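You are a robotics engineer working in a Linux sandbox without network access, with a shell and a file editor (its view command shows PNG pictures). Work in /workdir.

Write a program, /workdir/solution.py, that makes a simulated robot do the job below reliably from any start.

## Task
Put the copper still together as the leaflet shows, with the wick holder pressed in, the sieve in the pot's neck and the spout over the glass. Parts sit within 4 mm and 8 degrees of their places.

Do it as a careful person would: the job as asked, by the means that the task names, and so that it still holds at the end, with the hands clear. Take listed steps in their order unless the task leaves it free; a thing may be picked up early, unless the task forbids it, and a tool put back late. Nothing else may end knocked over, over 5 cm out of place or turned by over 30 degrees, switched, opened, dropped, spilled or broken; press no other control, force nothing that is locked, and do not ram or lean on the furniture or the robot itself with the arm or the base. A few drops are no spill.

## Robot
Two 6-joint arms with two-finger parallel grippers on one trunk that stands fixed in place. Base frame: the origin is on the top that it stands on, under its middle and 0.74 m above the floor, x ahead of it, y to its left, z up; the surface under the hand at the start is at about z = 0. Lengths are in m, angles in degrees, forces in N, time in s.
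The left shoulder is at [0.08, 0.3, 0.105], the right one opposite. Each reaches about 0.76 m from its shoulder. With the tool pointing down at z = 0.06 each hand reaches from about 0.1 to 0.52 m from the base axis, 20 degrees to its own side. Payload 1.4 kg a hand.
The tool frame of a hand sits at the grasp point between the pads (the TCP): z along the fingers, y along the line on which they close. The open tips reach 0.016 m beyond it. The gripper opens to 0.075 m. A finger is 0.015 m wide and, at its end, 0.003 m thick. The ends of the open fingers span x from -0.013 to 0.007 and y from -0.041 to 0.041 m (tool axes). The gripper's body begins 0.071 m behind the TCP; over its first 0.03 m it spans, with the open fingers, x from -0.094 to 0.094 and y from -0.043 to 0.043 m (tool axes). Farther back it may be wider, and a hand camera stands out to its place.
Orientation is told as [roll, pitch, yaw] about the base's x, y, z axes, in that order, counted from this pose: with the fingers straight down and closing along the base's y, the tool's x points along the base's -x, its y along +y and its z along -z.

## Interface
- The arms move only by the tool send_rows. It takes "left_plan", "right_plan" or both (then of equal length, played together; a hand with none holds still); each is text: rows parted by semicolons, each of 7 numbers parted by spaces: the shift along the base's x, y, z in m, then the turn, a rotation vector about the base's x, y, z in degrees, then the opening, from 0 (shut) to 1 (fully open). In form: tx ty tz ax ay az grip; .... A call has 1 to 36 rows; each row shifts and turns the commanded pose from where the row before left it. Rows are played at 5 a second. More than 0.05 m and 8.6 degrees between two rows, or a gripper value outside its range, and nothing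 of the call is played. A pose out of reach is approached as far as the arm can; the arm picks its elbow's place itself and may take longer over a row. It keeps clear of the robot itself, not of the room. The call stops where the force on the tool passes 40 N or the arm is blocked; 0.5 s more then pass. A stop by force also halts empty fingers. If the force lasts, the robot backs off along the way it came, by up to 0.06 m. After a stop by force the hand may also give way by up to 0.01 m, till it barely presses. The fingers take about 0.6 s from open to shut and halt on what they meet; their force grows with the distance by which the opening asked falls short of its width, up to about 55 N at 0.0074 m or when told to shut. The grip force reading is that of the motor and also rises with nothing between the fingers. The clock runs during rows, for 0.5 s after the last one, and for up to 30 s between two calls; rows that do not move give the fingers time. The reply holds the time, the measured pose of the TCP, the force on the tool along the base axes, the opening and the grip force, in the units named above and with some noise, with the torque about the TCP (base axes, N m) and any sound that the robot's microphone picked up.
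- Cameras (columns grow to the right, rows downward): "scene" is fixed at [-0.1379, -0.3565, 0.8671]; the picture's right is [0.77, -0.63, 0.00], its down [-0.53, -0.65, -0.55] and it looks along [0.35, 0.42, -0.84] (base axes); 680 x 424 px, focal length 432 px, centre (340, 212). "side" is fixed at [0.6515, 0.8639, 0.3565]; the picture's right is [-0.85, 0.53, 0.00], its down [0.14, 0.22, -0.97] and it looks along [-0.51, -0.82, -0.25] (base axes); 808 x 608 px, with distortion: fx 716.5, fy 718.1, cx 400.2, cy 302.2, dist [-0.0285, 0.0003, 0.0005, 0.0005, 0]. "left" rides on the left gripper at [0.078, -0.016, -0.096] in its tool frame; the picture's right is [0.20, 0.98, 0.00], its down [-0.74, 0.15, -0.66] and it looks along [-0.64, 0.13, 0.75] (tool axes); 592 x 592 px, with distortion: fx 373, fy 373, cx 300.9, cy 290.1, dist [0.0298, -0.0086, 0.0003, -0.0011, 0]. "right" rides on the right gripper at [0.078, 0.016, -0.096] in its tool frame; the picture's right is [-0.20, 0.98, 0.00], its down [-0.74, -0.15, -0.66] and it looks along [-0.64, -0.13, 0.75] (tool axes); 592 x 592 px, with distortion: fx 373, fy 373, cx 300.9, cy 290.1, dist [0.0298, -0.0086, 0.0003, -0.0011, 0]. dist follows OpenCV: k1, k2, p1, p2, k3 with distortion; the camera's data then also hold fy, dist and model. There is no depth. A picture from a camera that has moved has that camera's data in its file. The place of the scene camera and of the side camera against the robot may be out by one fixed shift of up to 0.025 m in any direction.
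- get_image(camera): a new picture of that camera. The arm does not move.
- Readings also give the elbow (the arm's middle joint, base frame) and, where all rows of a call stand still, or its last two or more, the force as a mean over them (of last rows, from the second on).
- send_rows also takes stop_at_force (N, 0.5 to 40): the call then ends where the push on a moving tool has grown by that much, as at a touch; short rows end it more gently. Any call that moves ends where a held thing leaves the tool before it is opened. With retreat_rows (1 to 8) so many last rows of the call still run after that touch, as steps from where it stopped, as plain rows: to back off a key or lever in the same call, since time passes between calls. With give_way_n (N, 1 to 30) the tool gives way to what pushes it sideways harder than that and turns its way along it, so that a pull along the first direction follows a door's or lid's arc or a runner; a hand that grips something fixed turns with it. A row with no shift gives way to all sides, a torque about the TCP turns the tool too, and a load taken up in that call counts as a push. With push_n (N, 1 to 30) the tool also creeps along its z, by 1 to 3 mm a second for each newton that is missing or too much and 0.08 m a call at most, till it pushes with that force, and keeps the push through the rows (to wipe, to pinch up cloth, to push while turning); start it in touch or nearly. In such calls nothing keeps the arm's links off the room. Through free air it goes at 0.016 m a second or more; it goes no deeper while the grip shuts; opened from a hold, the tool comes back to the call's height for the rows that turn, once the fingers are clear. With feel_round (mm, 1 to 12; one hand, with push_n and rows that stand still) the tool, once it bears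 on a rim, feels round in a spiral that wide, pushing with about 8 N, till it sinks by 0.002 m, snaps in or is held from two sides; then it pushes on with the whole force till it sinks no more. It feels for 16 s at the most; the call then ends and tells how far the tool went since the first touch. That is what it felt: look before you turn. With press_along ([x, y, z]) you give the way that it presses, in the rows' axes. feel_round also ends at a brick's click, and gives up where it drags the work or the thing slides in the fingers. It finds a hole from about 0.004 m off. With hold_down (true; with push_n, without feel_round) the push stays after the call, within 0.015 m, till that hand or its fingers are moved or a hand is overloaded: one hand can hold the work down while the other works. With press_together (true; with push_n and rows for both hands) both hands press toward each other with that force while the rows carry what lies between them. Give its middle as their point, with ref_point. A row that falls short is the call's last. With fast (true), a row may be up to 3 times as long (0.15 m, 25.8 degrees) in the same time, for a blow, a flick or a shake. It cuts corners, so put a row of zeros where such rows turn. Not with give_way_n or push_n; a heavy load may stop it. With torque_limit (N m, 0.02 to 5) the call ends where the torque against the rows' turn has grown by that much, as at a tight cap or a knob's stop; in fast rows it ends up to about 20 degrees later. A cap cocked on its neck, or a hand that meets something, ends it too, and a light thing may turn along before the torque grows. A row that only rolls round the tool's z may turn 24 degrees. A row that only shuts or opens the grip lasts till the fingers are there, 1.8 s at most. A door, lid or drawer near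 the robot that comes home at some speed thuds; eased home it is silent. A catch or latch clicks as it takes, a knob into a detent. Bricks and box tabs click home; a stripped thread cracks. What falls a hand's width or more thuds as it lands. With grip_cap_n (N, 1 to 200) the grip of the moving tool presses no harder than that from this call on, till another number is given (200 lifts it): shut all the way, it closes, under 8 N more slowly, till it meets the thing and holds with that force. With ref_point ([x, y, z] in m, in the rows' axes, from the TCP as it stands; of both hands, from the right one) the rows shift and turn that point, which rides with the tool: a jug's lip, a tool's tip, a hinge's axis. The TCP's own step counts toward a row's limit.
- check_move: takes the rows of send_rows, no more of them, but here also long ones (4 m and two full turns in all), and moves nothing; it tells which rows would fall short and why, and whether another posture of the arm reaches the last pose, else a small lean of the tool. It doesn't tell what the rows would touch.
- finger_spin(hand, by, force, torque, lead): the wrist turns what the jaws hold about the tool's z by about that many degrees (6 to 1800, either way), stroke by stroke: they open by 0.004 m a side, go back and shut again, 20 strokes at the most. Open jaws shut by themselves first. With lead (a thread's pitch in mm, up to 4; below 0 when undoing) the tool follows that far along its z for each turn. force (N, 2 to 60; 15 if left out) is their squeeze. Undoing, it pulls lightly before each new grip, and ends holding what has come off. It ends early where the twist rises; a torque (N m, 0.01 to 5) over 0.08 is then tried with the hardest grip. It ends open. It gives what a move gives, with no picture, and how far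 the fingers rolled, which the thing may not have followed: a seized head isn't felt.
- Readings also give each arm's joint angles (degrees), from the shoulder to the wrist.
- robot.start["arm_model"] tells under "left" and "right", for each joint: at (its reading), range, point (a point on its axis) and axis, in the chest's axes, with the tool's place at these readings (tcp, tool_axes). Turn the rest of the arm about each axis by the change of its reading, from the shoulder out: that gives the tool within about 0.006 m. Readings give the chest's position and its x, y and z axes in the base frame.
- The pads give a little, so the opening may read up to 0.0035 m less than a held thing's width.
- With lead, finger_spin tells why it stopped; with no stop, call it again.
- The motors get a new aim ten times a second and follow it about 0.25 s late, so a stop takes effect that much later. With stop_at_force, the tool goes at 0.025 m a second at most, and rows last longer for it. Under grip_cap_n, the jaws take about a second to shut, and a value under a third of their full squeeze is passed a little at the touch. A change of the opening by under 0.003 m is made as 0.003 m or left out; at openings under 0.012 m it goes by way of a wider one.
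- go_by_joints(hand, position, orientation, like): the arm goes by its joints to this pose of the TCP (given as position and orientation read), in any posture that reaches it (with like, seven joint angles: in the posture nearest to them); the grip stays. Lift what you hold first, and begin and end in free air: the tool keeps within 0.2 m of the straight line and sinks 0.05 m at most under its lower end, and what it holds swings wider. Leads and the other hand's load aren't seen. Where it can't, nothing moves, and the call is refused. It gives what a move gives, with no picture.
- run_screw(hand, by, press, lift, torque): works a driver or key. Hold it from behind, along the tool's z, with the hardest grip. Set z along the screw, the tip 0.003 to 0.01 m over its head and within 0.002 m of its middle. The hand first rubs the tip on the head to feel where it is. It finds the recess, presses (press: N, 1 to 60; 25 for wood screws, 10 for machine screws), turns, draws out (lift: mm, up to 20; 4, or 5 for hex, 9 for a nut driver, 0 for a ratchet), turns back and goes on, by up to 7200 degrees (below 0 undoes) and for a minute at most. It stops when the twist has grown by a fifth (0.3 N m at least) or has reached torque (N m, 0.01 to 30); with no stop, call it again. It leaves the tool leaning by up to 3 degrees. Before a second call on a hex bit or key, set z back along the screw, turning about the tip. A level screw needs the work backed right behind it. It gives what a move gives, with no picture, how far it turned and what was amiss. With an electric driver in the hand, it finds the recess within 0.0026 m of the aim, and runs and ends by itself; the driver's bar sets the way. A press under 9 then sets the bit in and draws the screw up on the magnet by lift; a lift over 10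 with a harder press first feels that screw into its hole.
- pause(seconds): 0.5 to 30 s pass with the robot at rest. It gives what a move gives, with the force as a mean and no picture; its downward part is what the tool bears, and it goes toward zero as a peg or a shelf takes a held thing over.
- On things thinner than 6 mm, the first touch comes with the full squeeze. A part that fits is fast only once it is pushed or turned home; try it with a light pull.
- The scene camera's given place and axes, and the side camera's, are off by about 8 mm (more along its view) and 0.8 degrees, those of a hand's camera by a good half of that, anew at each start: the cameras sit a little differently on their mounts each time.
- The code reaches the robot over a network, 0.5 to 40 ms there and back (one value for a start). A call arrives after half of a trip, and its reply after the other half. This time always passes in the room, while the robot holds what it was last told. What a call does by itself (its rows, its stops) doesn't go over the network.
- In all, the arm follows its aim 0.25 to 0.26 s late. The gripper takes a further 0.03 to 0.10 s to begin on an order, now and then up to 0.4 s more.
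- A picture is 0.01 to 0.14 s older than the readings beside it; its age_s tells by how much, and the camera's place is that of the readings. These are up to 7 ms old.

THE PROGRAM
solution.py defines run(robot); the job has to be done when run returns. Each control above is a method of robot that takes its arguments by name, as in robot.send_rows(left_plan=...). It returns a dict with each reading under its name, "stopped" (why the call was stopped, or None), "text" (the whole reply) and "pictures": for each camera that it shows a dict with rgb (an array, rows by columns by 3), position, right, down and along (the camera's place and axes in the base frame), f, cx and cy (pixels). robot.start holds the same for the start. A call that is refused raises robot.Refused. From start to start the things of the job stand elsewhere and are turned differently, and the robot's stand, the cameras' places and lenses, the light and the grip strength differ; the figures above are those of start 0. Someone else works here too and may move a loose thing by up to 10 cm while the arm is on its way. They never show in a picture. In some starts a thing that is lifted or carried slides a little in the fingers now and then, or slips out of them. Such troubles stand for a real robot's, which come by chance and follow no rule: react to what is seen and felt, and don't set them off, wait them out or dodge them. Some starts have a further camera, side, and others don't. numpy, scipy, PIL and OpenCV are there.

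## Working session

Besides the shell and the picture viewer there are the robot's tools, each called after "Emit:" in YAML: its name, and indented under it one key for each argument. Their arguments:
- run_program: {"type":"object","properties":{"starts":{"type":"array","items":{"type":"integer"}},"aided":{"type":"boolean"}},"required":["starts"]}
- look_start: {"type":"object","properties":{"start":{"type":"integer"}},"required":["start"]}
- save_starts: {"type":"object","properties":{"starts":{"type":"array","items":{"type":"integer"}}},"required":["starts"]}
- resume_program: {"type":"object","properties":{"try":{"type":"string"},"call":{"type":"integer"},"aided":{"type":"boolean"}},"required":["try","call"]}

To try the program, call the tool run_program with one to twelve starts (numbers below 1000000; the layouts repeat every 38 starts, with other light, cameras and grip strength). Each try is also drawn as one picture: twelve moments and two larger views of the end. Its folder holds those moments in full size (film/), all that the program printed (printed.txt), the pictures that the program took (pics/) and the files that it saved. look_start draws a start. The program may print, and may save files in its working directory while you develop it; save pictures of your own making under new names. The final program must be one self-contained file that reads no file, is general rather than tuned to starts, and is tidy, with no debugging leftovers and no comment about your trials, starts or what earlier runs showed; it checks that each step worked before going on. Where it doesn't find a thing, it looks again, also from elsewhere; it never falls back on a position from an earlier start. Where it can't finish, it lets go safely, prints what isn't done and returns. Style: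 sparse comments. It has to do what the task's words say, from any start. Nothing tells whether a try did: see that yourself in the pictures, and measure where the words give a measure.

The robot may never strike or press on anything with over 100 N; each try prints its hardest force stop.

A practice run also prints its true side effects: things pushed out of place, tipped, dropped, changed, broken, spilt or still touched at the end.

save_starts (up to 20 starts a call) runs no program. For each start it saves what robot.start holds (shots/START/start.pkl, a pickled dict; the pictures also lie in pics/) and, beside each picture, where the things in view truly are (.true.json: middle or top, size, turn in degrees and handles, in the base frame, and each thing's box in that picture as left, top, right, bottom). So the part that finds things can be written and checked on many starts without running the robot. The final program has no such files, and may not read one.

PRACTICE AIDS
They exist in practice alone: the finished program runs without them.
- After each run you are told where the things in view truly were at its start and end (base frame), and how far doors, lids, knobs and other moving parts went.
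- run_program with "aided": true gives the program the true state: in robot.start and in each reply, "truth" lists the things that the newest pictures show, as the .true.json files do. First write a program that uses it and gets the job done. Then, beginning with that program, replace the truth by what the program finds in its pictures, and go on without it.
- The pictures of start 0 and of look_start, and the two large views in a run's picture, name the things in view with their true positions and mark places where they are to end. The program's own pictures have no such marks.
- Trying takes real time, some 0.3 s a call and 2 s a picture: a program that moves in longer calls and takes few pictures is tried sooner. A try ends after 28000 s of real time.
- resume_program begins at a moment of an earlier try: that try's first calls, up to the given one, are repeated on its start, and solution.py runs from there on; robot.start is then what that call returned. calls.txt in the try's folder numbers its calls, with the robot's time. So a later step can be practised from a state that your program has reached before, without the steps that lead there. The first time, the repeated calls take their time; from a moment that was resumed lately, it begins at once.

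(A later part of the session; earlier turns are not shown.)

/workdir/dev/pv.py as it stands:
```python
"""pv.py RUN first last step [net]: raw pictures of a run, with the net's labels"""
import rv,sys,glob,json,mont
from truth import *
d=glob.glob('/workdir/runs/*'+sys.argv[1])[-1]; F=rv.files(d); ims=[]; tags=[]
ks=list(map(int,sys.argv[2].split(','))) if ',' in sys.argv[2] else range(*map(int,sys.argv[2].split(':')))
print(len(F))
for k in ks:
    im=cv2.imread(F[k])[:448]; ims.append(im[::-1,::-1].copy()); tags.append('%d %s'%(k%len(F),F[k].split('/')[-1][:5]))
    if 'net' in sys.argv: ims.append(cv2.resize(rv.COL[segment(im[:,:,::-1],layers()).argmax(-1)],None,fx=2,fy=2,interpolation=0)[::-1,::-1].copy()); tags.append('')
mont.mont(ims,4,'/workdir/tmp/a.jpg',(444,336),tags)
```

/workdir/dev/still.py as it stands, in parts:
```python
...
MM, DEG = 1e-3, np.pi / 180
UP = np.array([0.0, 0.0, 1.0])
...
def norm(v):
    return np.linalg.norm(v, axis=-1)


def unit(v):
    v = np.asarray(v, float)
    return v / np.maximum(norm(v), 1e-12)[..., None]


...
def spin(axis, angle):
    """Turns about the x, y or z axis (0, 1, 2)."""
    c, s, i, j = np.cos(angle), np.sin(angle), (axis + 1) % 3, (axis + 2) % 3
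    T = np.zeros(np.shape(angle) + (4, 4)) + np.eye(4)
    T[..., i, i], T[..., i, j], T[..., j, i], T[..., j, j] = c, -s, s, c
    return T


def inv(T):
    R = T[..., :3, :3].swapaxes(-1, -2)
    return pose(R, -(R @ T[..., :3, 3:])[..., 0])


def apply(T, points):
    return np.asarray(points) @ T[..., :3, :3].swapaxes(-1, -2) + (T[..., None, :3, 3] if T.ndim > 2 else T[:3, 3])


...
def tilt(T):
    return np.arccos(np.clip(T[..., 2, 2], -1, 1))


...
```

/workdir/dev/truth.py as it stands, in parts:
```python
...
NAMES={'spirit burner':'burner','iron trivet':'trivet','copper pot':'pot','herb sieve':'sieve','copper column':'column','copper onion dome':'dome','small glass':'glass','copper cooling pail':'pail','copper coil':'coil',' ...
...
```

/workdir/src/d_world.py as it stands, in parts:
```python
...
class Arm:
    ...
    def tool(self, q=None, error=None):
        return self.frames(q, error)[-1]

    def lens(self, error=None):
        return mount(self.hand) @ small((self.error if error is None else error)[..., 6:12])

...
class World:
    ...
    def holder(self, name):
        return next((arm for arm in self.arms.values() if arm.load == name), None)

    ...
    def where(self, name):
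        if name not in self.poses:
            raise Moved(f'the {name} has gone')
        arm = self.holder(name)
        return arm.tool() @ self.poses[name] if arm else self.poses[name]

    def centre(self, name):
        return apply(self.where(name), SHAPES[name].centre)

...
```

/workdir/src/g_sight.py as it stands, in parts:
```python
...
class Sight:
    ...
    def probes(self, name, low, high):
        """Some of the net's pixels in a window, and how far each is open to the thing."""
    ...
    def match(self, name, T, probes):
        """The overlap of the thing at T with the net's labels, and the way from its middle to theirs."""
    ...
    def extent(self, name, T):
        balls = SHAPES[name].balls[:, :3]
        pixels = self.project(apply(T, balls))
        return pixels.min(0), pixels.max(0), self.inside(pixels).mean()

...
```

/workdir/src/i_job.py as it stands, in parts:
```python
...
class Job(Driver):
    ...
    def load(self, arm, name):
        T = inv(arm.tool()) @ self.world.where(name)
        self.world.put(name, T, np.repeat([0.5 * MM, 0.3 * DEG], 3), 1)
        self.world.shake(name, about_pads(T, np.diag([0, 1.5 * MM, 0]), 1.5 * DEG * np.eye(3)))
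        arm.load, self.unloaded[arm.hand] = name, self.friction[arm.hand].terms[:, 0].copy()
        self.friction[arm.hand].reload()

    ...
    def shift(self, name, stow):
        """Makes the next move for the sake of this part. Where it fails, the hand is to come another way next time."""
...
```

View /workdir/tmp/a.jpg

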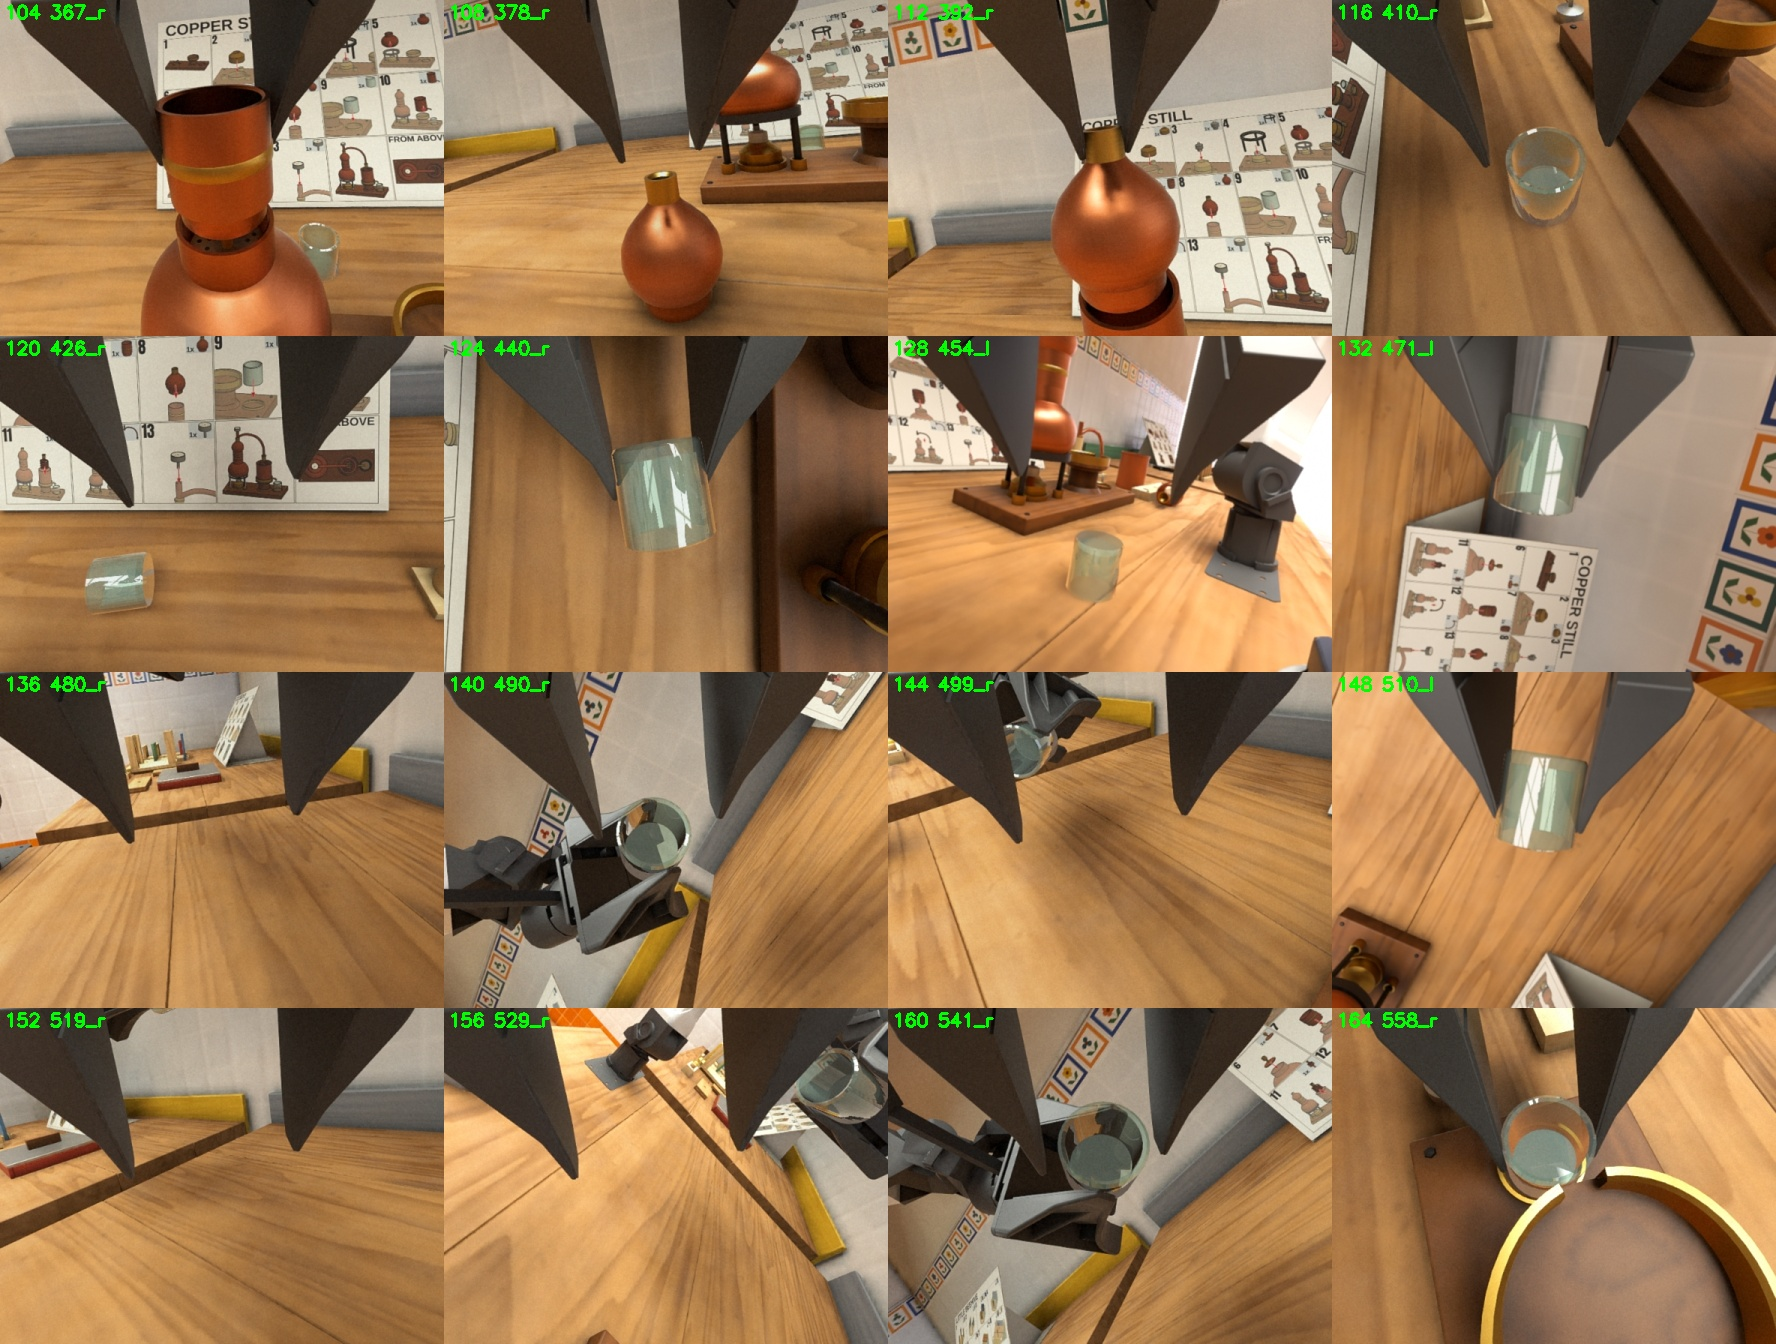

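```bash
cd /workdir; cat src/g_sight.py | sed -n '1,30p;255,550p'; grep -n "glass" src/c_models.py src/f_net.py src/b_geom.py
```

```text
from f_net import *


# ---------------------------------------------------------------- fitting the models to a picture

ROWS = 448
NUMBER = {name: k for k, name in enumerate(SHAPES)}
OWNED = (OWNER[:, None] == np.arange(len(SHAPES))).astype(np.float32)
TURNS = {'board': 36, 'trivet': 24, 'pail': 18, 'pipe': 24}
TILTS = {'burner': (0, 90, 137, 180), 'wick': (90, 0, 62, 137), 'trivet': (0, 68, 180), 'pot': (0, 80, 118, 180),
         'sieve': (0, 113), 'column': (0, 90, 180), 'dome': (0, 70, 108), 'glass': (0, 90, 180), 'pail': (0, 90, 180),
         'coil': (90,), 'pipe': (0, 94), 'thermometer': (0, 57, 90, 180)}
ROLLS = {'trivet': (-30,), 'pail': (60, 120, 180, 240, 300), 'pipe': (87.3, -87.3)}
SPOUT, STAND = LABELS.index('pail spout'), [LABELS.index('board rim'), LABELS.index('board stand')]
STANDING = np.array([0.02, 0.02, 0.1 * MM, 0.002, 0.002, 0.2])
LYING = np.array([0.02, 0.02, 2 * MM, 0.2, 0.2, 0.2])
ANYHOW = np.array([0.02, 0.02, 0.02, 0.3, 0.3, 0.3])
Outline = namedtuple('Outline', 'body points along channels')
Match = namedtuple('Match', 'score worst area shown spout', defaults=(0, 0, 0, 0, 0))
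Find = namedtuple('Find', 'match pose doubt')
Probes = namedtuple('Probes', 'chance rays shares openness depth')


def sample(im, p, *channel):
    """Bilinear values of a picture at the points p (column, row)."""
    x, y = np.clip(p[..., 0], 0, im.shape[1] - 1.001), np.clip(p[..., 1], 0, im.shape[0] - 1.001)
    i, j = y.astype(int), x.astype(int)
    u, v = x - j, y - i
    return ((im[(i, j, *channel)] * (1 - u) + im[(i, j + 1, *channel)] * u) * (1 - v)
            + (im[(i + 1, j, *channel)] * (1 - u) + im[(i + 1, j + 1, *channel)] * u) * v)
                rates, H, g, first = self.rates(points, normals), 0 * cov, 0 * x, 0
                for o in outlines:
                    rows = slice(first, first := first + len(o.points))
                    share = {0: 0.3, 1: 0.3, 'leaflet': 0.3, 'board': 2}.get(o.body, 1) / (1 + len(o.points) / 300) * near[rows]
                    h = rates[rows].T * share * weight[rows] @ rates[rows]
                    cap = motions[o.body].T @ np.linalg.inv(np.eye(6) + h @ self.misfit(points[rows].mean(0)) * (sigma > 0))
                    H, g = H + cap @ h @ motions[o.body], g + cap @ (share * pull[rows] @ rates[rows])
                x = np.linalg.solve(np.eye(len(x)) + cov @ H, cov @ (g + H @ x))
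                world.restore(before, x)
                self.aim()
        return (before, x), H

    # ------------------------------------------------------------ how well a pose suits the picture

    def probes(self, name, low, high):
        """Some of the net's pixels in a window, and how far each is open to the thing."""
        pad = 0.2 * (high - low).max() + 6
        (left, top), (right, bottom) = np.clip([low - pad, high + pad], 0, self.size - 1).astype(int) // 2
        labels = self.labels[top:bottom + 1, left:right + 1]
        strata = np.where(OWNER[labels] == NUMBER[name], labels, 0)
        cells, shares = [], []
        for stratum in np.unique(strata):
            every = np.argwhere(strata == stratum)
            cells.append(every[self.rng.permutation(len(every))[:120 if stratum else 450]] + [top, left])
            shares.append(np.full(len(cells[-1]), 4 * len(every) / len(cells[-1])))
        cells, shares = np.concatenate(cells), np.concatenate(shares)
        rays, chance = self.rays(2 * cells[:, ::-1] + 0.5), self.chance[cells[:, 0], cells[:, 1]]
        depth = self.world.cast(self.eye, rays, [name])[0]
        unknown = [len(LABELS) + NUMBER[other] for other in SHAPES if other not in self.world.poses and other != name]
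        hidden = np.maximum(chance[:, [1, *unknown]].sum(1), self.world.behind_robot(self.arm, self.eye, rays, np.minimum(depth, 0.6)))
        openness = 1 - 0.9 * hidden * (1 - chance[:, len(LABELS) + NUMBER[name]])
        return Probes(chance, rays, shares * openness, openness, depth)

    def match(self, name, T, probes):
        """The overlap of the thing at T with the net's labels, and the way from its middle to theirs."""
        chance, rays, shares, openness, depth = probes
        t, kind = SHAPES[name].cast(T, self.eye, rays)
        kinds = np.flatnonzero(OWNER == NUMBER[name])
        drawn = (kind[:, None] == kinds) & (t < depth + 2 * MM)[:, None]
        drawn, seen = np.c_[drawn, drawn.any(1)], chance[:, [*kinds, len(LABELS) + NUMBER[name]]]
        both, either = shares @ (drawn * seen), shares @ np.maximum(drawn, seen) + 1e-6
        weights = np.sqrt(either) * np.r_[np.ones(len(kinds)), len(kinds)]
        middles = [unit((shares * mask[:, -1]) @ rays) for mask in (drawn, seen)]
        score, area = weights @ (both / either) / weights.sum(), shares @ drawn[:, -1]
        shown, spout = area / (shares / openness @ np.isfinite(t) + 1), (both * both / either)[:-1] @ (kinds == SPOUT)
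        return Match(score, ((both + 25) / (either + 25)).min(), area, shown, spout), middles

    def extent(self, name, T):
        balls = SHAPES[name].balls[:, :3]
        pixels = self.project(apply(T, balls))
        return pixels.min(0), pixels.max(0), self.inside(pixels).mean()

    def check(self, name):
        T = self.world.where(name)
        low, high, inside = self.extent(name, T)
        if (high < 0).any() or (low > self.size).any() or (apply(T, SHAPES[name].centre) - self.eye) @ self.camera[:3, 2] < 0.02:
            return Match(worst=1)
        match = self.match(name, T, self.probes(name, low, high))[0]
        return match._replace(shown=match.shown * inside)

    def level(self, rays, height):
        return self.eye + rays * np.minimum((height - self.eye[2]) / np.minimum(rays[..., 2:], -1e-3), 2)

    def blob(self, name):
        """The pixels of the largest patch that the net takes for the thing, or for the board's stand."""
        mask = (self.chance[..., STAND if name == 'board' else [len(LABELS) + NUMBER[name]]].sum(-1) > 0.5).astype(np.uint8)
        if name not in self.world.last_seen:
            spots = self.level(self.rays(2.0 * np.c_[columns, rows]), bulk(name)[0][2])
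            mask[rows, columns] = self.world.on_table(spots, 0.3 if name in FIXTURES else 0.1)
        if mask.sum() < 14:
            return None
        patches = cv2.connectedComponents(cv2.dilate(mask, np.ones((3 + int(mask.sum() ** 0.5 / 2),) * 2, np.uint8)))[1] * mask
        pixels = 2 * np.argwhere(patches == 1 + np.bincount(patches.ravel())[1:].argmax())[:, ::-1] + 0.5
        return pixels if len(pixels) >= 14 else None

    def resting(self, name, tilts):
        """The attitudes with these tilts, at all headings."""
        if name == 'leaflet':
            yield from spin(2, heading(self.world.where('board')) + np.array([-0.15, 0, 0.15]))
        for R in attitudes(name, tilts) if name != 'leaflet' else ():
            count = TURNS.get(name, 1) if abs(R[2, 2]) > 0.999 else 16
            yield from spin(2, np.arange(count) * 2 * np.pi / count / (3 if name == 'trivet' and count > 16 else 1)) @ R

    def leaning(self, name, pixels):
        """Attitudes of any kind, each unlike the others, whose silhouettes are most like the patch."""
        shape, turns = SHAPES[name], pose(Rotation.random(2500 if name in ROLLS else 500, self.rng).as_matrix())
        points = apply(turns, self.rng.permutation(shape.skin[:, :3])[:500] - shape.centre)
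        points += self.level(self.rays(pixels.mean(0)[None])[0], shape.radius / 2)
        drawn, seen = stencils(self.project(points)), stencils(pixels[None])
        turns = turns[np.argsort(-(drawn & seen).sum(1) / (drawn | seen).sum(1))]
        for _ in range(45):
            yield (best := turns[0])
            turns = turns[dot(turns, best).sum(1) < 3.88] if name in ROLLS else turns[turns[..., 2] @ best[:, 2] < 0.96]

    def guesses(self, name, turns, floor, pixels, probes):
        """Poses under the patch, best first: at rest on a floor of that height, or else as far off as its size tells."""
        sight, found = self.rays(pixels.mean(0)[None])[0], []
        area = probes.shares @ probes.chance[:, len(LABELS) + NUMBER[name]]
        for T in turns:
            T = shift(UP * ((floor or 0) - lowest(name, T))) @ T
            centre = apply(T, bulk(name)[0])
            T = shift((self.level(sight, centre[2]) - centre) * [1, 1, 0]) @ T
            for _ in range({'board': 0, 'leaflet': 5}.get(name, 2)):
                match, (drawn, seen) = self.match(name, T, probes)
                if match.area > 0 and floor is None:
                    T = shift(norm(apply(T, bulk(name)[0]) - self.eye) * (seen * np.sqrt(match.area / area) - drawn)) @ T
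                elif match.area > 0:
                    T = shift((self.level(seen, centre[2]) - self.level(drawn, centre[2])) * [1, 1, 0]) @ T
            found.append((self.match(name, T, probes)[0].score, T))
        found = [T for _, T in sorted(found, key=lambda pair: -pair[0]) if norm(T[:3, 3] - self.eye) < 0.8]
        if name == 'coil':
            return [T @ spin(2, turn) for T in found[:2] for turn in np.arange(3) * 2 * np.pi / 3]
        return found[:3]

    def polish(self, name, T, doubt, probes, modes=None):
        """Fits the thing alone, from T on. It may move by its doubt, or else in the given ways."""
        world, before, cov = self.world, self.world.state(), 0 * self.world.cov
        world.poses[name], cov[world.block(name)] = T, np.diag(doubt ** 2) if modes is None else modes.T @ modes
        low, high, _ = self.extent(name, world.where(name))
        self.fit([name], [(np.clip((high - low).max() / 6, 6, 30), 0), (6, 0)], cov)
        found = Find(self.match(name, world.where(name), probes)[0], world.poses[name], doubt)
        world.restore(before)
        return found

    def locate(self, name, pixels):
        """The pose that suits the patch best. Unlikely ones have to suit it clearly better."""
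        window = (0 * self.size, self.size) if name in FIXTURES else (pixels.min(0), pixels.max(0))
        probes, best, tilts = self.probes(name, *window), Find(Match(), None, None), TILTS.get(name, (0,))
        if name == 'pipe':
            ways = [((0,), 10.5 * MM, 0), (tilts[1:], 0, 0.03)]
        else:
            ways = [(tilts, 0, 0)] if name in ('wick', 'thermometer') else [(tilts[:1], 0, 0), (tilts[1:], 0, 0.03)]
        ways = [(self.resting(name, some), *more) for some, *more in ways]
        if name in self.world.last_seen and name in PARTS:
            ways.append((self.leaning(name, pixels), None, 0.04))
            if name not in self.world.poses and lowest(name, self.world.last_seen[name]) > 15 * MM:
                best = self.polish(name, self.world.last_seen[name], ANYHOW, probes)
        for some, floor, margin in ways:
            if best.match.score > 0.88 - margin:
                break
            found = [self.polish(name, T, ANYHOW if floor is None else rest_doubt(name, T), probes)
                     for T in self.guesses(name, some, floor, pixels, probes)]
            least = max(best.match.score, 0.7 if margin and name not in self.world.last_seen else 0) + margin
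            for find in sorted(found, key=lambda find: -find.match.score):
                if find.match.score > least and lowest(name, find.pose) > -8 * MM:
                    best = find
                    break
        if name in ('trivet', 'pail') and best.match.score and best.match.worst < 0.5:
            T = max(best.pose @ spin(2, np.arange(0, 120 if name == 'trivet' else 360, 7.5) * DEG),
                    key=lambda T: self.match(name, T, probes)[0].score)
            best = max(best, self.polish(name, T, best.doubt, probes), key=lambda find: find.match.score)
        return best

    def regain(self, name, old):
        """Seeks the load anew between the fingers, in which it may have swung or slid. Returns a better pose, or None."""
        world, down, starts = self.world, -self.tool[2, :3] * [1, 0, 1], [self.world.poses[name]]
        probes = self.probes(name, *(self.extent(name, world.where(name))[:2] if old.score > 0.5 else (0 * self.size, self.size)))
        if old.score <= 0.5:
            starts = [shift(slid * down + PADS) @ spin(1, swung * DEG) @ shift(-PADS) @ starts[0]
                      for swung in range(-90, 91, 15) for slid in (0, 8 * MM, 16 * MM)]
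            starts.sort(key=lambda T: -self.match(name, self.tool @ T, probes)[0].score)
        best = max((self.polish(name, T, None, probes, wobble(T, self.tool, 2 if old.score > 0.5 else 5)) for T in starts[:4]),
                   key=lambda find: find.match.score)
        now = self.match(name, world.where(name), probes)[0].score
        return best.pose if best.match.score > max(now + 0.02 + 0.1 * (1 - now), 0.55) else None

    # ------------------------------------------------------------ taking the picture in

    def in_view(self, name):
        T, shape = self.world.where(name), SHAPES[name]
        v = apply(inv(self.camera) @ T, shape.centre)
        return norm(v) - shape.radius < 0.65 and v[2] > 0.8 * abs(v[:2]).max() - 1.5 * shape.radius

    def rough(self, names, before):
        """Brings the middles of the things onto those of their patches."""
        world, (state, x) = self.world, before
        doubts = {name: self.doubt(name) for name in names}
        names = [name for name in names if doubts[name] > 3 and name != 'leaflet']
        for _ in range(2 if names else 0):
            motions, H, g = self.motions(names), 0 * world.cov, 0 * x
            for name in names:
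                T, gate = world.where(name), min(3 * doubts[name], 70)
                low, high, shown = self.extent(name, T)
                if shown < 0.5:
                    continue
                probes = self.probes(name, low - gate, high + gate)
                match, middles = self.match(name, T, probes)
                drawn, seen = self.project(self.eye + np.array(middles))
                area = probes.shares @ probes.chance[:, len(LABELS) + NUMBER[name]]
                if match.area > 60 and 0.45 < area / match.area < 2.2 and norm(seen - drawn) < gate + 8:
                    rows = self.rates(np.tile(world.centre(name), (2, 1)), np.eye(2)) @ motions[name]
                    weight = 1 / (2 + np.sqrt(area) * (0.05 + 0.3 * abs(np.log(area / match.area)))) ** 2
                    H, g = H + weight * rows.T @ rows, g + weight * (seen - drawn) @ rows
            x = np.linalg.solve(np.eye(len(x)) + world.cov @ H, world.cov @ (g + H @ x))
            world.restore(state, x)
            self.aim()
        return (state, x), max([doubts[name] for name in names], default=0)

    def pushed(self, name, old, doubt):
        """A pose near the known one that suits the picture far better, or None."""
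        if old.score > 0.65 or old.area < 800 or old.shown < 0.45:
            return None
        T = self.world.where(name)
        found = self.polish(name, T, doubt, self.probes(name, *self.extent(name, T)[:2]))
        return found if found.match.score > max(0.68, old.score + 0.25) else None

    def to_spout(self, old):
        """The pail turned so that its spout lies where the net sees one, or None."""
        turned = self.world.where('pail') @ spin(2, np.arange(0, 360, 5) * DEG)
        pixels = self.project(apply(turned[::6], SHAPES['pail'].balls[:, :3])).reshape(-1, 2)
        probes = self.probes('pail', pixels.min(0), pixels.max(0))
        match, T = max(((self.match('pail', T, probes)[0], T) for T in turned), key=lambda pair: pair[0].spout)
        return Find(match, T, rest_doubt('pail', T)) if match.spout > 25 + 3 * old.spout else None

    def better(self, name, old):
        """A pose that suits the picture clearly better than the known one, or None."""
        if name in self.seated:
            return self.pushed(name, old, ANYHOW) if old.score < 0.5 and old.shown > 0.6 else None
        if name == 'pail' and old.score > 0.6 and (found := self.to_spout(old)):
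            return found
        world, pixels, (centre, radius) = self.world, self.blob(name), bulk(name)
        if pixels is None or (old.score > 0.2 and len(pixels) < 70) or (name == 'leaflet' and 'board' not in world.poses):
            return None
        spot = self.level(self.rays(pixels.mean(0)[None])[0], centre[2])
        if 0.25 < np.sqrt(4 * len(pixels)) * norm(spot - self.eye) / self.focal / radius < 2.4:
            world.clues[name] = spot
        elif name not in world.last_seen or len(pixels) < 70:
            return None
        if name in PARTS and not self.inside(np.r_[pixels - 1, pixels + 1]).all() and old.score > 0.2:
            return self.pushed(name, old, rest_doubt(name, world.where(name)))
        match, T, _ = found = self.locate(name, pixels)
        if match.score < max(0.6, old.score + 0.06) or match.shown < 0.35 or not self.framed(name, T):
            return None
        if name in world.poses and (weaker := world.proof[name] - proof(match)) > 0:
            far = norm(apply(T, SHAPES[name].centre) - world.centre(name)) > 0.14
            if proof(match) < 0.5 or match.score < old.score + 0.06 + 0.7 * weaker or (far and old.shown < 0.5):
                return None
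        return found

    def framed(self, name, T):
        """Whether the picture holds enough of the thing to tell its pose."""
        if name == 'leaflet':
            corners = SHAPES[name].solids[0].corners
            corners = apply(T, corners[corners[:, 2] == 0] + 0.02 * UP)
            return (self.inside(self.project(corners)) & unhidden(self.world, self.arm, self.eye, corners, [name])).any()
        return self.extent(name, T)[2] > 0.7

    def absorb(self, search=SHAPES):
        """Updates the world from the picture, seeking these things anew if need be. Returns how each thing matches."""
        world = self.world
        world.loosen(self.arm.hand, ARM_DOUBT * np.repeat([0.01, 0.25], [18, 6]))
        names = [name for name in world.poses if self.in_view(name)]
        hand, before = [] if self.arm.load else [0, 1], (world.state(), np.zeros(len(world.cov)))
        if world.cov.diagonal()[world.slots[self.arm.hand][6]] > (2 * MM) ** 2:
            before, _ = self.fit(hand, [(40, 0), (20, 0), (8, 0)], world.cov, before)
        before, doubt = self.rough(names, before)
        before, _ = self.fit(names + hand, [(30, 0), (16, 0), (7, 0)][-1 - (doubt > 5) - (doubt > 15):], world.cov, before)
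        matches, rounds = {name: self.check(name) for name in names}, [(6, 2), (4, 1.2)]
        for name in search:
            old, slot = matches.get(name, Match()), world.slots[name]
            if name == self.arm.load and old.score < 0.9 and (T := self.regain(name, old)) is not None:
                before[1][slot] = step = offset(before[0][1][name], T)
                world.shake(name, np.r_[[2 * step], wobble(T, self.tool, apart(T, before[0][1][name]) / (5 * MM))])
                world.poses[name] = T
            elif not world.holder(name) and (old.score < 0.75 or old.worst < 0.35) and (found := self.better(name, old)):
                world.put(name, found.pose, found.doubt * [10, 10, 1, 1, 1, 1])
                world.spout_seen &= name != 'pail'
                before[0][1][name], before[1][slot], rounds = found.pose, 0, [(14, 0), (7, 0), *rounds[-2:]]
                if name == 'board':
                    before, _ = self.fit([name, *hand], [(40, 0), (25, 0)], world.cov, before)
            else:
                continue
            matches[name] = self.check(name)
        names = [name for name, match in matches.items() if match.score > 0.45]
        _, H = self.fit(names + hand, rounds, world.cov, before)
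        cov = np.linalg.solve(np.eye(len(H)) + world.cov @ H, world.cov)
        world.cov = (cov + cov.T) / 2
        for name in names:
            matches[name] = self.check(name)
            world.proof[name] = max(world.proof[name], proof(matches[name]))
            world.spout_seen |= matches[name].spout > 25
            world.loosen(name, [0.08 * MM, 0.08 * MM, 0, 0, 0, 0.0003])
        return matches


def proof(match):
    return match.score * min(1, np.sqrt(match.area / 600), match.shown / 0.7)


def rest_doubt(name, T):
    if name == 'leaflet':
        return np.array([0.03, 0.03, 2 * MM, 0.01, 0.01, 0.2])
    if name == 'pipe' and T[2, 2] > 0.9:
        return np.array([0.02, 0.02, 0.5 * MM, 0.015, 0.015, 0.2])
    return STANDING if abs(T[2, 2]) > 0.999 else LYING
src/c_models.py:70:    'glass': Shape(Lathe(
src/c_models.py:71:        [(0, 0, 'glass'), (19.3, 0), (20.1, 40), (17, 40, 'glass inside'), (17, 6), (0, 6)])),
```

```bash
cd /workdir/dev; python3 pv.py 052_start1023 120,121,122,124,126,127,128,130 net
```

```text
216
```

View /workdir/tmp/a.jpg

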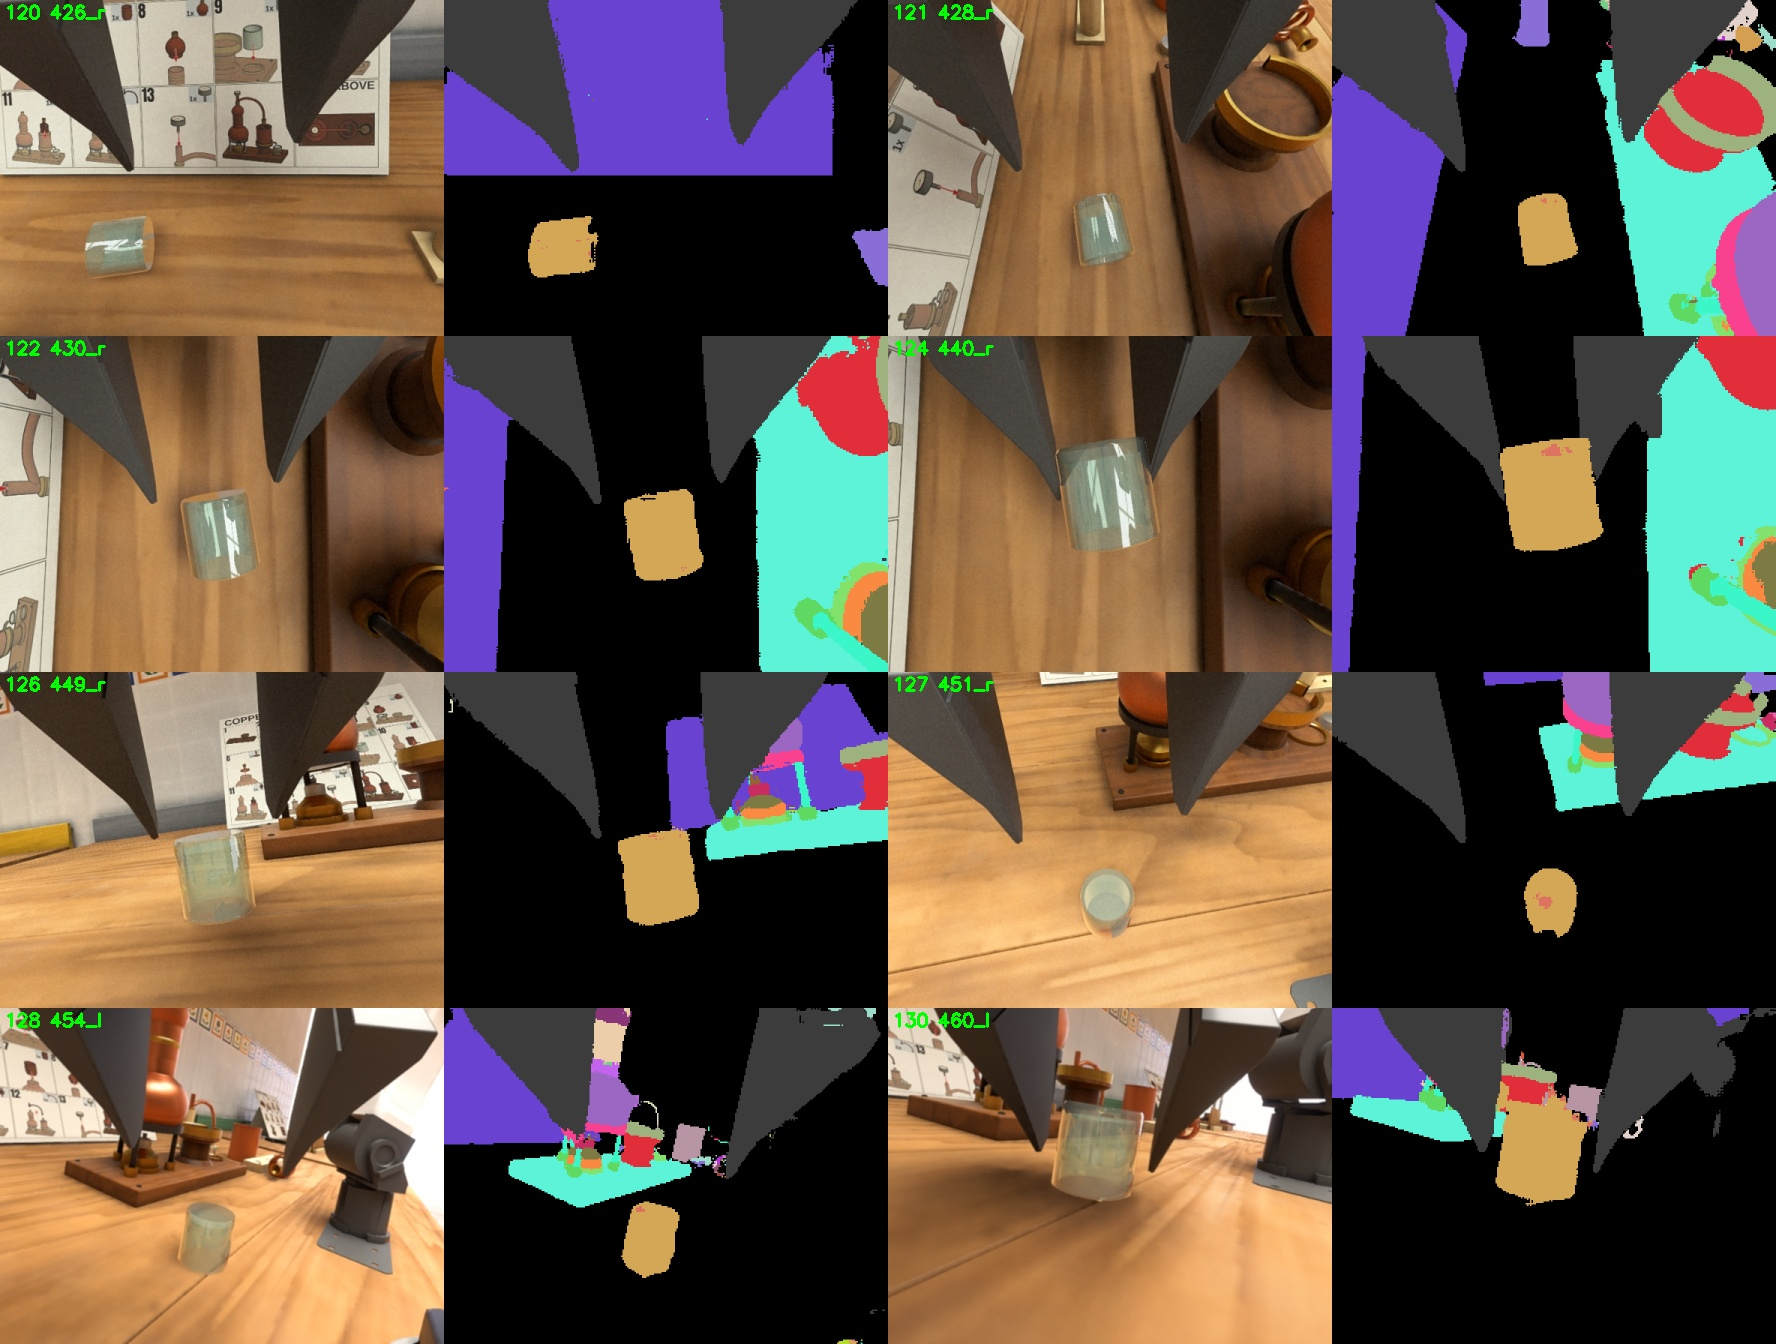

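```bash
cd /workdir/dev; cat rv.py | head -40; ls ../runs/049_start268/looks | wc -l; ls -d ../runs/*/looks | wc -l; sed -n '/^class Sight/,/def rays/p' ../src/g_sight.py
```

```text
"""rv.py RUN pic,pic,... [net|fit|both|redo]: overlays for the pictures of a run"""
import os,sys; os.environ.setdefault('OPENBLAS_NUM_THREADS','1')
from truth import *
import pickle,glob,mont
COL=np.random.default_rng(1).integers(40,255,(256,3)).astype('u1'); COL[0]=0; COL[1]=(60,60,60); COL[255]=255
def files(d): return [f for f in sorted(glob.glob(d+'/pics/*.png'),key=lambda f:int(f.split('/')[-1].split('_')[0])) if not f.split('/')[-1].startswith('000_') and 'scene' not in f]
def load(d,k,key='after'):
    l=pickle.load(open(d+'/looks/%03d.pkl'%k,'rb')); F=files(d); n=len(glob.glob(d+'/looks/*')); f=F[k-1+max(0,len(F)-n)]
    l['shot']['rgb']=cv2.imread(f)[:,:,::-1].copy(); w=pickle.loads(l[key]); return l,w,Sight(w,w.arms[l['hand']],l['shot'])
def draw(s,scale=1):
    im=cv2.resize(s.rgb[:,:,::-1],None,fx=scale,fy=scale,interpolation=cv2.INTER_CUBIC); w=s.world
    for o in s.outlines([n for n in w.poses if s.in_view(n)]+[0,1]):
        p=(s.project(apply(s.frame(o.body),o.points))+.5)*scale-.5
        for x,y in np.rint(p).astype(int): im[y:y+1+(scale>2),x:x+1+(scale>2)]=(0,255,0)
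    return im
def net(s,scale=1): return cv2.resize(COL[s.labels],None,fx=2*scale,fy=2*scale,interpolation=cv2.INTER_NEAREST)
if __name__=='__main__':
    d=glob.glob('/workdir/runs/*'+sys.argv[1])[-1]; mode=sys.argv[3] if len(sys.argv)>3 else 'fit'; ims=[]; tags=[]; zoom=sys.argv[4] if len(sys.argv)>4 else None
    for k in map(int,sys.argv[2].split(',')):
        l,w,s=load(d,k,'before' if mode=='redo' else 'after'); sc=3 if zoom else 1
        if mode=='redo': print(k,{n:round(m.score,2) for n,m in s.absorb([n for n in SHAPES if n not in l['done']]).items()})
        for im in ([draw(s,sc)] if mode!='net' else [])+([net(s,sc)] if mode in('net','both') else []):
            if zoom:
                c=s.project((w.centre(zoom) if zoom in w.poses else s.tool[:3,3])[None])[0]; h=int(sys.argv[5]) if len(sys.argv)>5 else 74
                im=cv2.getRectSubPix(im,(6*h,int(4.5*h)),tuple(map(float,c*sc)))
            ims.append(im[::-1,::-1].copy()); tags.append(str(k))
    n=len(ims); mont.mont(ims,2 if n<=4 else 3 if n<=9 and mode!='both' else 4,'/workdir/tmp/a.jpg',(592,448) if n<=4 else (444,336),tags)
177
131
class Sight:
    """A picture from a hand camera, and the means to bring the world into line with it."""

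    def __init__(self, world, arm, shot, seated=()):
        self.world, self.arm, self.seated, self.rng = world, arm, seated, np.random.default_rng(0)
        self.focal, self.middle = shot['f'], np.array([shot['cx'], shot['cy']])
        K = np.array([[shot['f'], 0, shot['cx']], [0, shot.get('fy', shot['f']), shot['cy']], [0, 0, 1]])
        ideal = np.array([[shot['f'], 0, shot['cx']], [0, shot['f'], shot['cy']], [0, 0, 1]])
        self.size = np.array([shot['rgb'].shape[1], ROWS])
        maps = cv2.initUndistortRectifyMap(K, np.array(shot.get('dist', [0.0] * 5)), None, ideal, self.size, cv2.CV_32F)
        self.rgb = cv2.remap(shot['rgb'], *maps, cv2.INTER_LINEAR, borderMode=cv2.BORDER_REPLICATE)
        self.aim()
        chance = self.weigh(segment(self.rgb, layers()))
        self.labels = chance.argmax(-1)
        self.chance = np.dstack([chance, chance @ OWNED, 0 * chance[..., 0]])
        self.edges = edgels(self.rgb)

    def weigh(self, chance):
        """A well known part hardly shows up elsewhere: what is taken for it there is rather the part that is expected."""
        world = self.world
        odds = np.ones((len(SHAPES) + 1, *chance.shape[:2]), np.float32)
        expected = 0 * odds
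        for name in PARTS:
            if world.proof.get(name, 0) > 0.55 and not world.holder(name):
                odds[NUMBER[name]] = 0.01 if name in self.seated else 0.15
            if name in world.poses and self.in_view(name):
                pixels = self.project(apply(world.where(name), SHAPES[name].balls[:, :3]))
                hull, doubt = cv2.convexHull((pixels / 2).astype(np.int32)), self.doubt(name)
                for mask, margin in ((odds, min(20 + 3 * doubt, 200)), (expected, min(8 + 2 * doubt, 30))):
                    cv2.fillConvexPoly(mask[NUMBER[name]], hull, 1)
                    cv2.polylines(mask[NUMBER[name]], [hull], True, 1, int(margin))
        kept, heirs = chance * odds.transpose(1, 2, 0)[..., OWNER], np.sqrt(chance) * expected.transpose(1, 2, 0)[..., OWNER]
        chance = kept + heirs * (1 - kept.sum(-1, keepdims=True)) / (heirs.sum(-1, keepdims=True) + 1e-12)
        return np.maximum(chance, 0) / chance.sum(-1, keepdims=True)

    def aim(self):
        self.tool = self.arm.tool()
        self.camera = self.tool @ self.arm.lens()
        self.eye = self.camera[:3, 3]

    def rays(self, pixels):
```

```bash
cd /workdir/dev; cat > t21.py <<'E'
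"""score of the glass against the glass end for end, on logged pictures"""
import sys,rv,glob,pickle
from truth import *
FL=shift(40*MM*UP)@spin(0,np.pi); out=[]
for d in sorted(glob.glob('/workdir/runs/'+sys.argv[1]))[int(sys.argv[2])::2]:
    for f in sorted(glob.glob(d+'/looks/*.pkl')):
        l=pickle.load(open(f,'rb'))
        try: w=pickle.loads(l['after'])
        except Exception: break
        t=[t for t in l['truth'] or [] if NAMES.get(t['name'])=='glass']
        if 'glass' not in w.poses or w.holder('glass') or not t or 'glass' in l['done']: continue
        arm=w.arms[l['hand']]; v=apply(inv(arm.tool()@arm.lens()),w.centre('glass'))
        if v[2]<.05 or abs(v[0]/v[2])>.75 or not -.75<v[1]/v[2]<.35 or norm(v)>.42: continue
        k=int(f[-7:-4]); l,w,s=rv.load(d,k); T=w.where('glass'); lo,hi,ins=s.extent('glass',T); p=s.probes('glass',lo,hi)
        a,b=s.match('glass',T,p)[0],s.match('glass',T@FL,p)[0]
        out.append((d[-12:],k,a.score,b.score,a.area,a.shown*ins,abs(unit(w.centre('glass')-s.eye)@T[:3,2]),tilt(T)/DEG,t[0]['tilt'],a.worst))
pickle.dump(out,open('/workdir/tmp/t21_%s.pkl'%sys.argv[2],'wb'))
E
time (python3 t21.py '0[45]*' 0 & python3 t21.py '0[45]*' 1; wait); python3 - <<'E'
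import pickle,numpy as np
o=sum((pickle.load(open('/workdir/tmp/t21_%d.pkl'%k,'rb')) for k in (0,1)),[]); print(len(o))
A=np.array([x[2:] for x in o]); d=A[:,0]-A[:,1]
for lo,hi in ((0,.3),(.3,.5),(.5,.7),(.7,.85),(.85,1.01)):
    m=(A[:,4]>=lo)&(A[:,4]<hi)&(A[:,2]>800)&(A[:,3]>.6)&(A[:,0]>.3); print(lo,m.sum(),np.percentile(d[m],[0,2,10,50,90]).round(2))
for i in np.argsort(d)[:25]: print(o[i][:2],np.round(o[i][2:],2).tolist())
E
```

```text
716
0 58 [-0.02 -0.02 -0.01  0.    0.02]
0.3 84 [-0.06 -0.04  0.01  0.08  0.14]
0.5 182 [-0.    0.05  0.11  0.18  0.21]
0.7 102 [0.07 0.13 0.19 0.23 0.27]
0.85 123 [-0.03  0.23  0.25  0.3   0.35]
('050_start279', 51) [0.65, 0.71, 2544.45, 0.84, 0.46, 0.0, 0.0, 0.21]
('050_start288', 26) [0.76, 0.81, 2592.28, 0.91, 0.34, 0.0, 0.0, 0.14]
('050_start288', 42) [0.68, 0.73, 1881.5, 0.5, 0.6, 0.01, 0.0, 0.18]
('040_start250', 54) [0.43, 0.47, 1828.93, 0.53, 0.5, 0.02, 0.0, 0.07]
('049_start275', 86) [0.66, 0.7, 5252.31, 1.0, 0.94, 0.01, 0.0, 0.35]
('049_start268', 93) [0.56, 0.59, 33123.31, 0.49, 0.31, 0.01, 0.0, 0.12]
('050_start285', 71) [0.82, 0.85, 10789.22, 1.0, 0.44, 0.01, 0.0, 0.22]
('049_start270', 42) [0.7, 0.73, 1536.45, 0.76, 0.46, 0.02, 0.0, 0.23]
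('042_start254', 14) [0.09, 0.11, 107.58, 0.04, 0.65, 0.0, 0.0, 0.27]
('050_start288', 49) [0.41, 0.44, 1199.14, 0.38, 0.57, 0.01, 0.0, 0.06]
('042_start253', 30) [0.61, 0.64, 17275.9, 0.62, 0.25, 0.02, 0.0, 0.14]
('049_start272', 39) [0.62, 0.65, 1004.61, 0.37, 0.44, 0.0, 0.0, 0.19]
('050_start288', 48) [0.72, 0.74, 1352.01, 0.44, 0.6, 0.01, 0.0, 0.19]
('53_start1023', 47) [0.56, 0.58, 792.16, 0.19, 0.6, 0.06, 0.0, 0.15]
('050_start286', 99) [0.85, 0.87, 15580.86, 1.0, 0.21, 0.07, 0.0, 0.1]
('049_start269', 82) [0.1, 0.12, 209.41, 0.07, 0.65, 0.02, 0.0, 0.22]
('050_start287', 26) [0.75, 0.78, 2555.52, 0.99, 0.27, 0.01, 0.0, 0.17]
('040_start250', 52) [0.7, 0.72, 1617.08, 0.53, 0.55, 0.02, 0.0, 0.2]
('042_start255', 66) [0.74, 0.76, 3215.19, 0.81, 0.16, 0.01, 0.0, 0.21]
('040_start250', 53) [0.7, 0.72, 1415.3, 0.46, 0.53, 0.02, 0.0, 0.3]
('049_start269', 65) [0.15, 0.16, 176.65, 0.06, 0.65, 0.01, 0.0, 0.25]
('049_start277', 58) [0.75, 0.77, 4265.92, 1.0, 0.18, 0.02, 0.0, 0.26]
('049_start268', 67) [0.58, 0.6, 1879.24, 0.42, 0.17, 0.02, 0.0, 0.11]
('049_start269', 41) [0.75, 0.77, 1809.9, 0.93, 0.5, 0.01, 0.0, 0.34]
('049_start270', 61) [0.74, 0.75, 1639.63, 1.0, 0.18, 0.01, 0.0, 0.22]
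real	0m58.032s
user	1m25.827s
sys	0m4.480s
```

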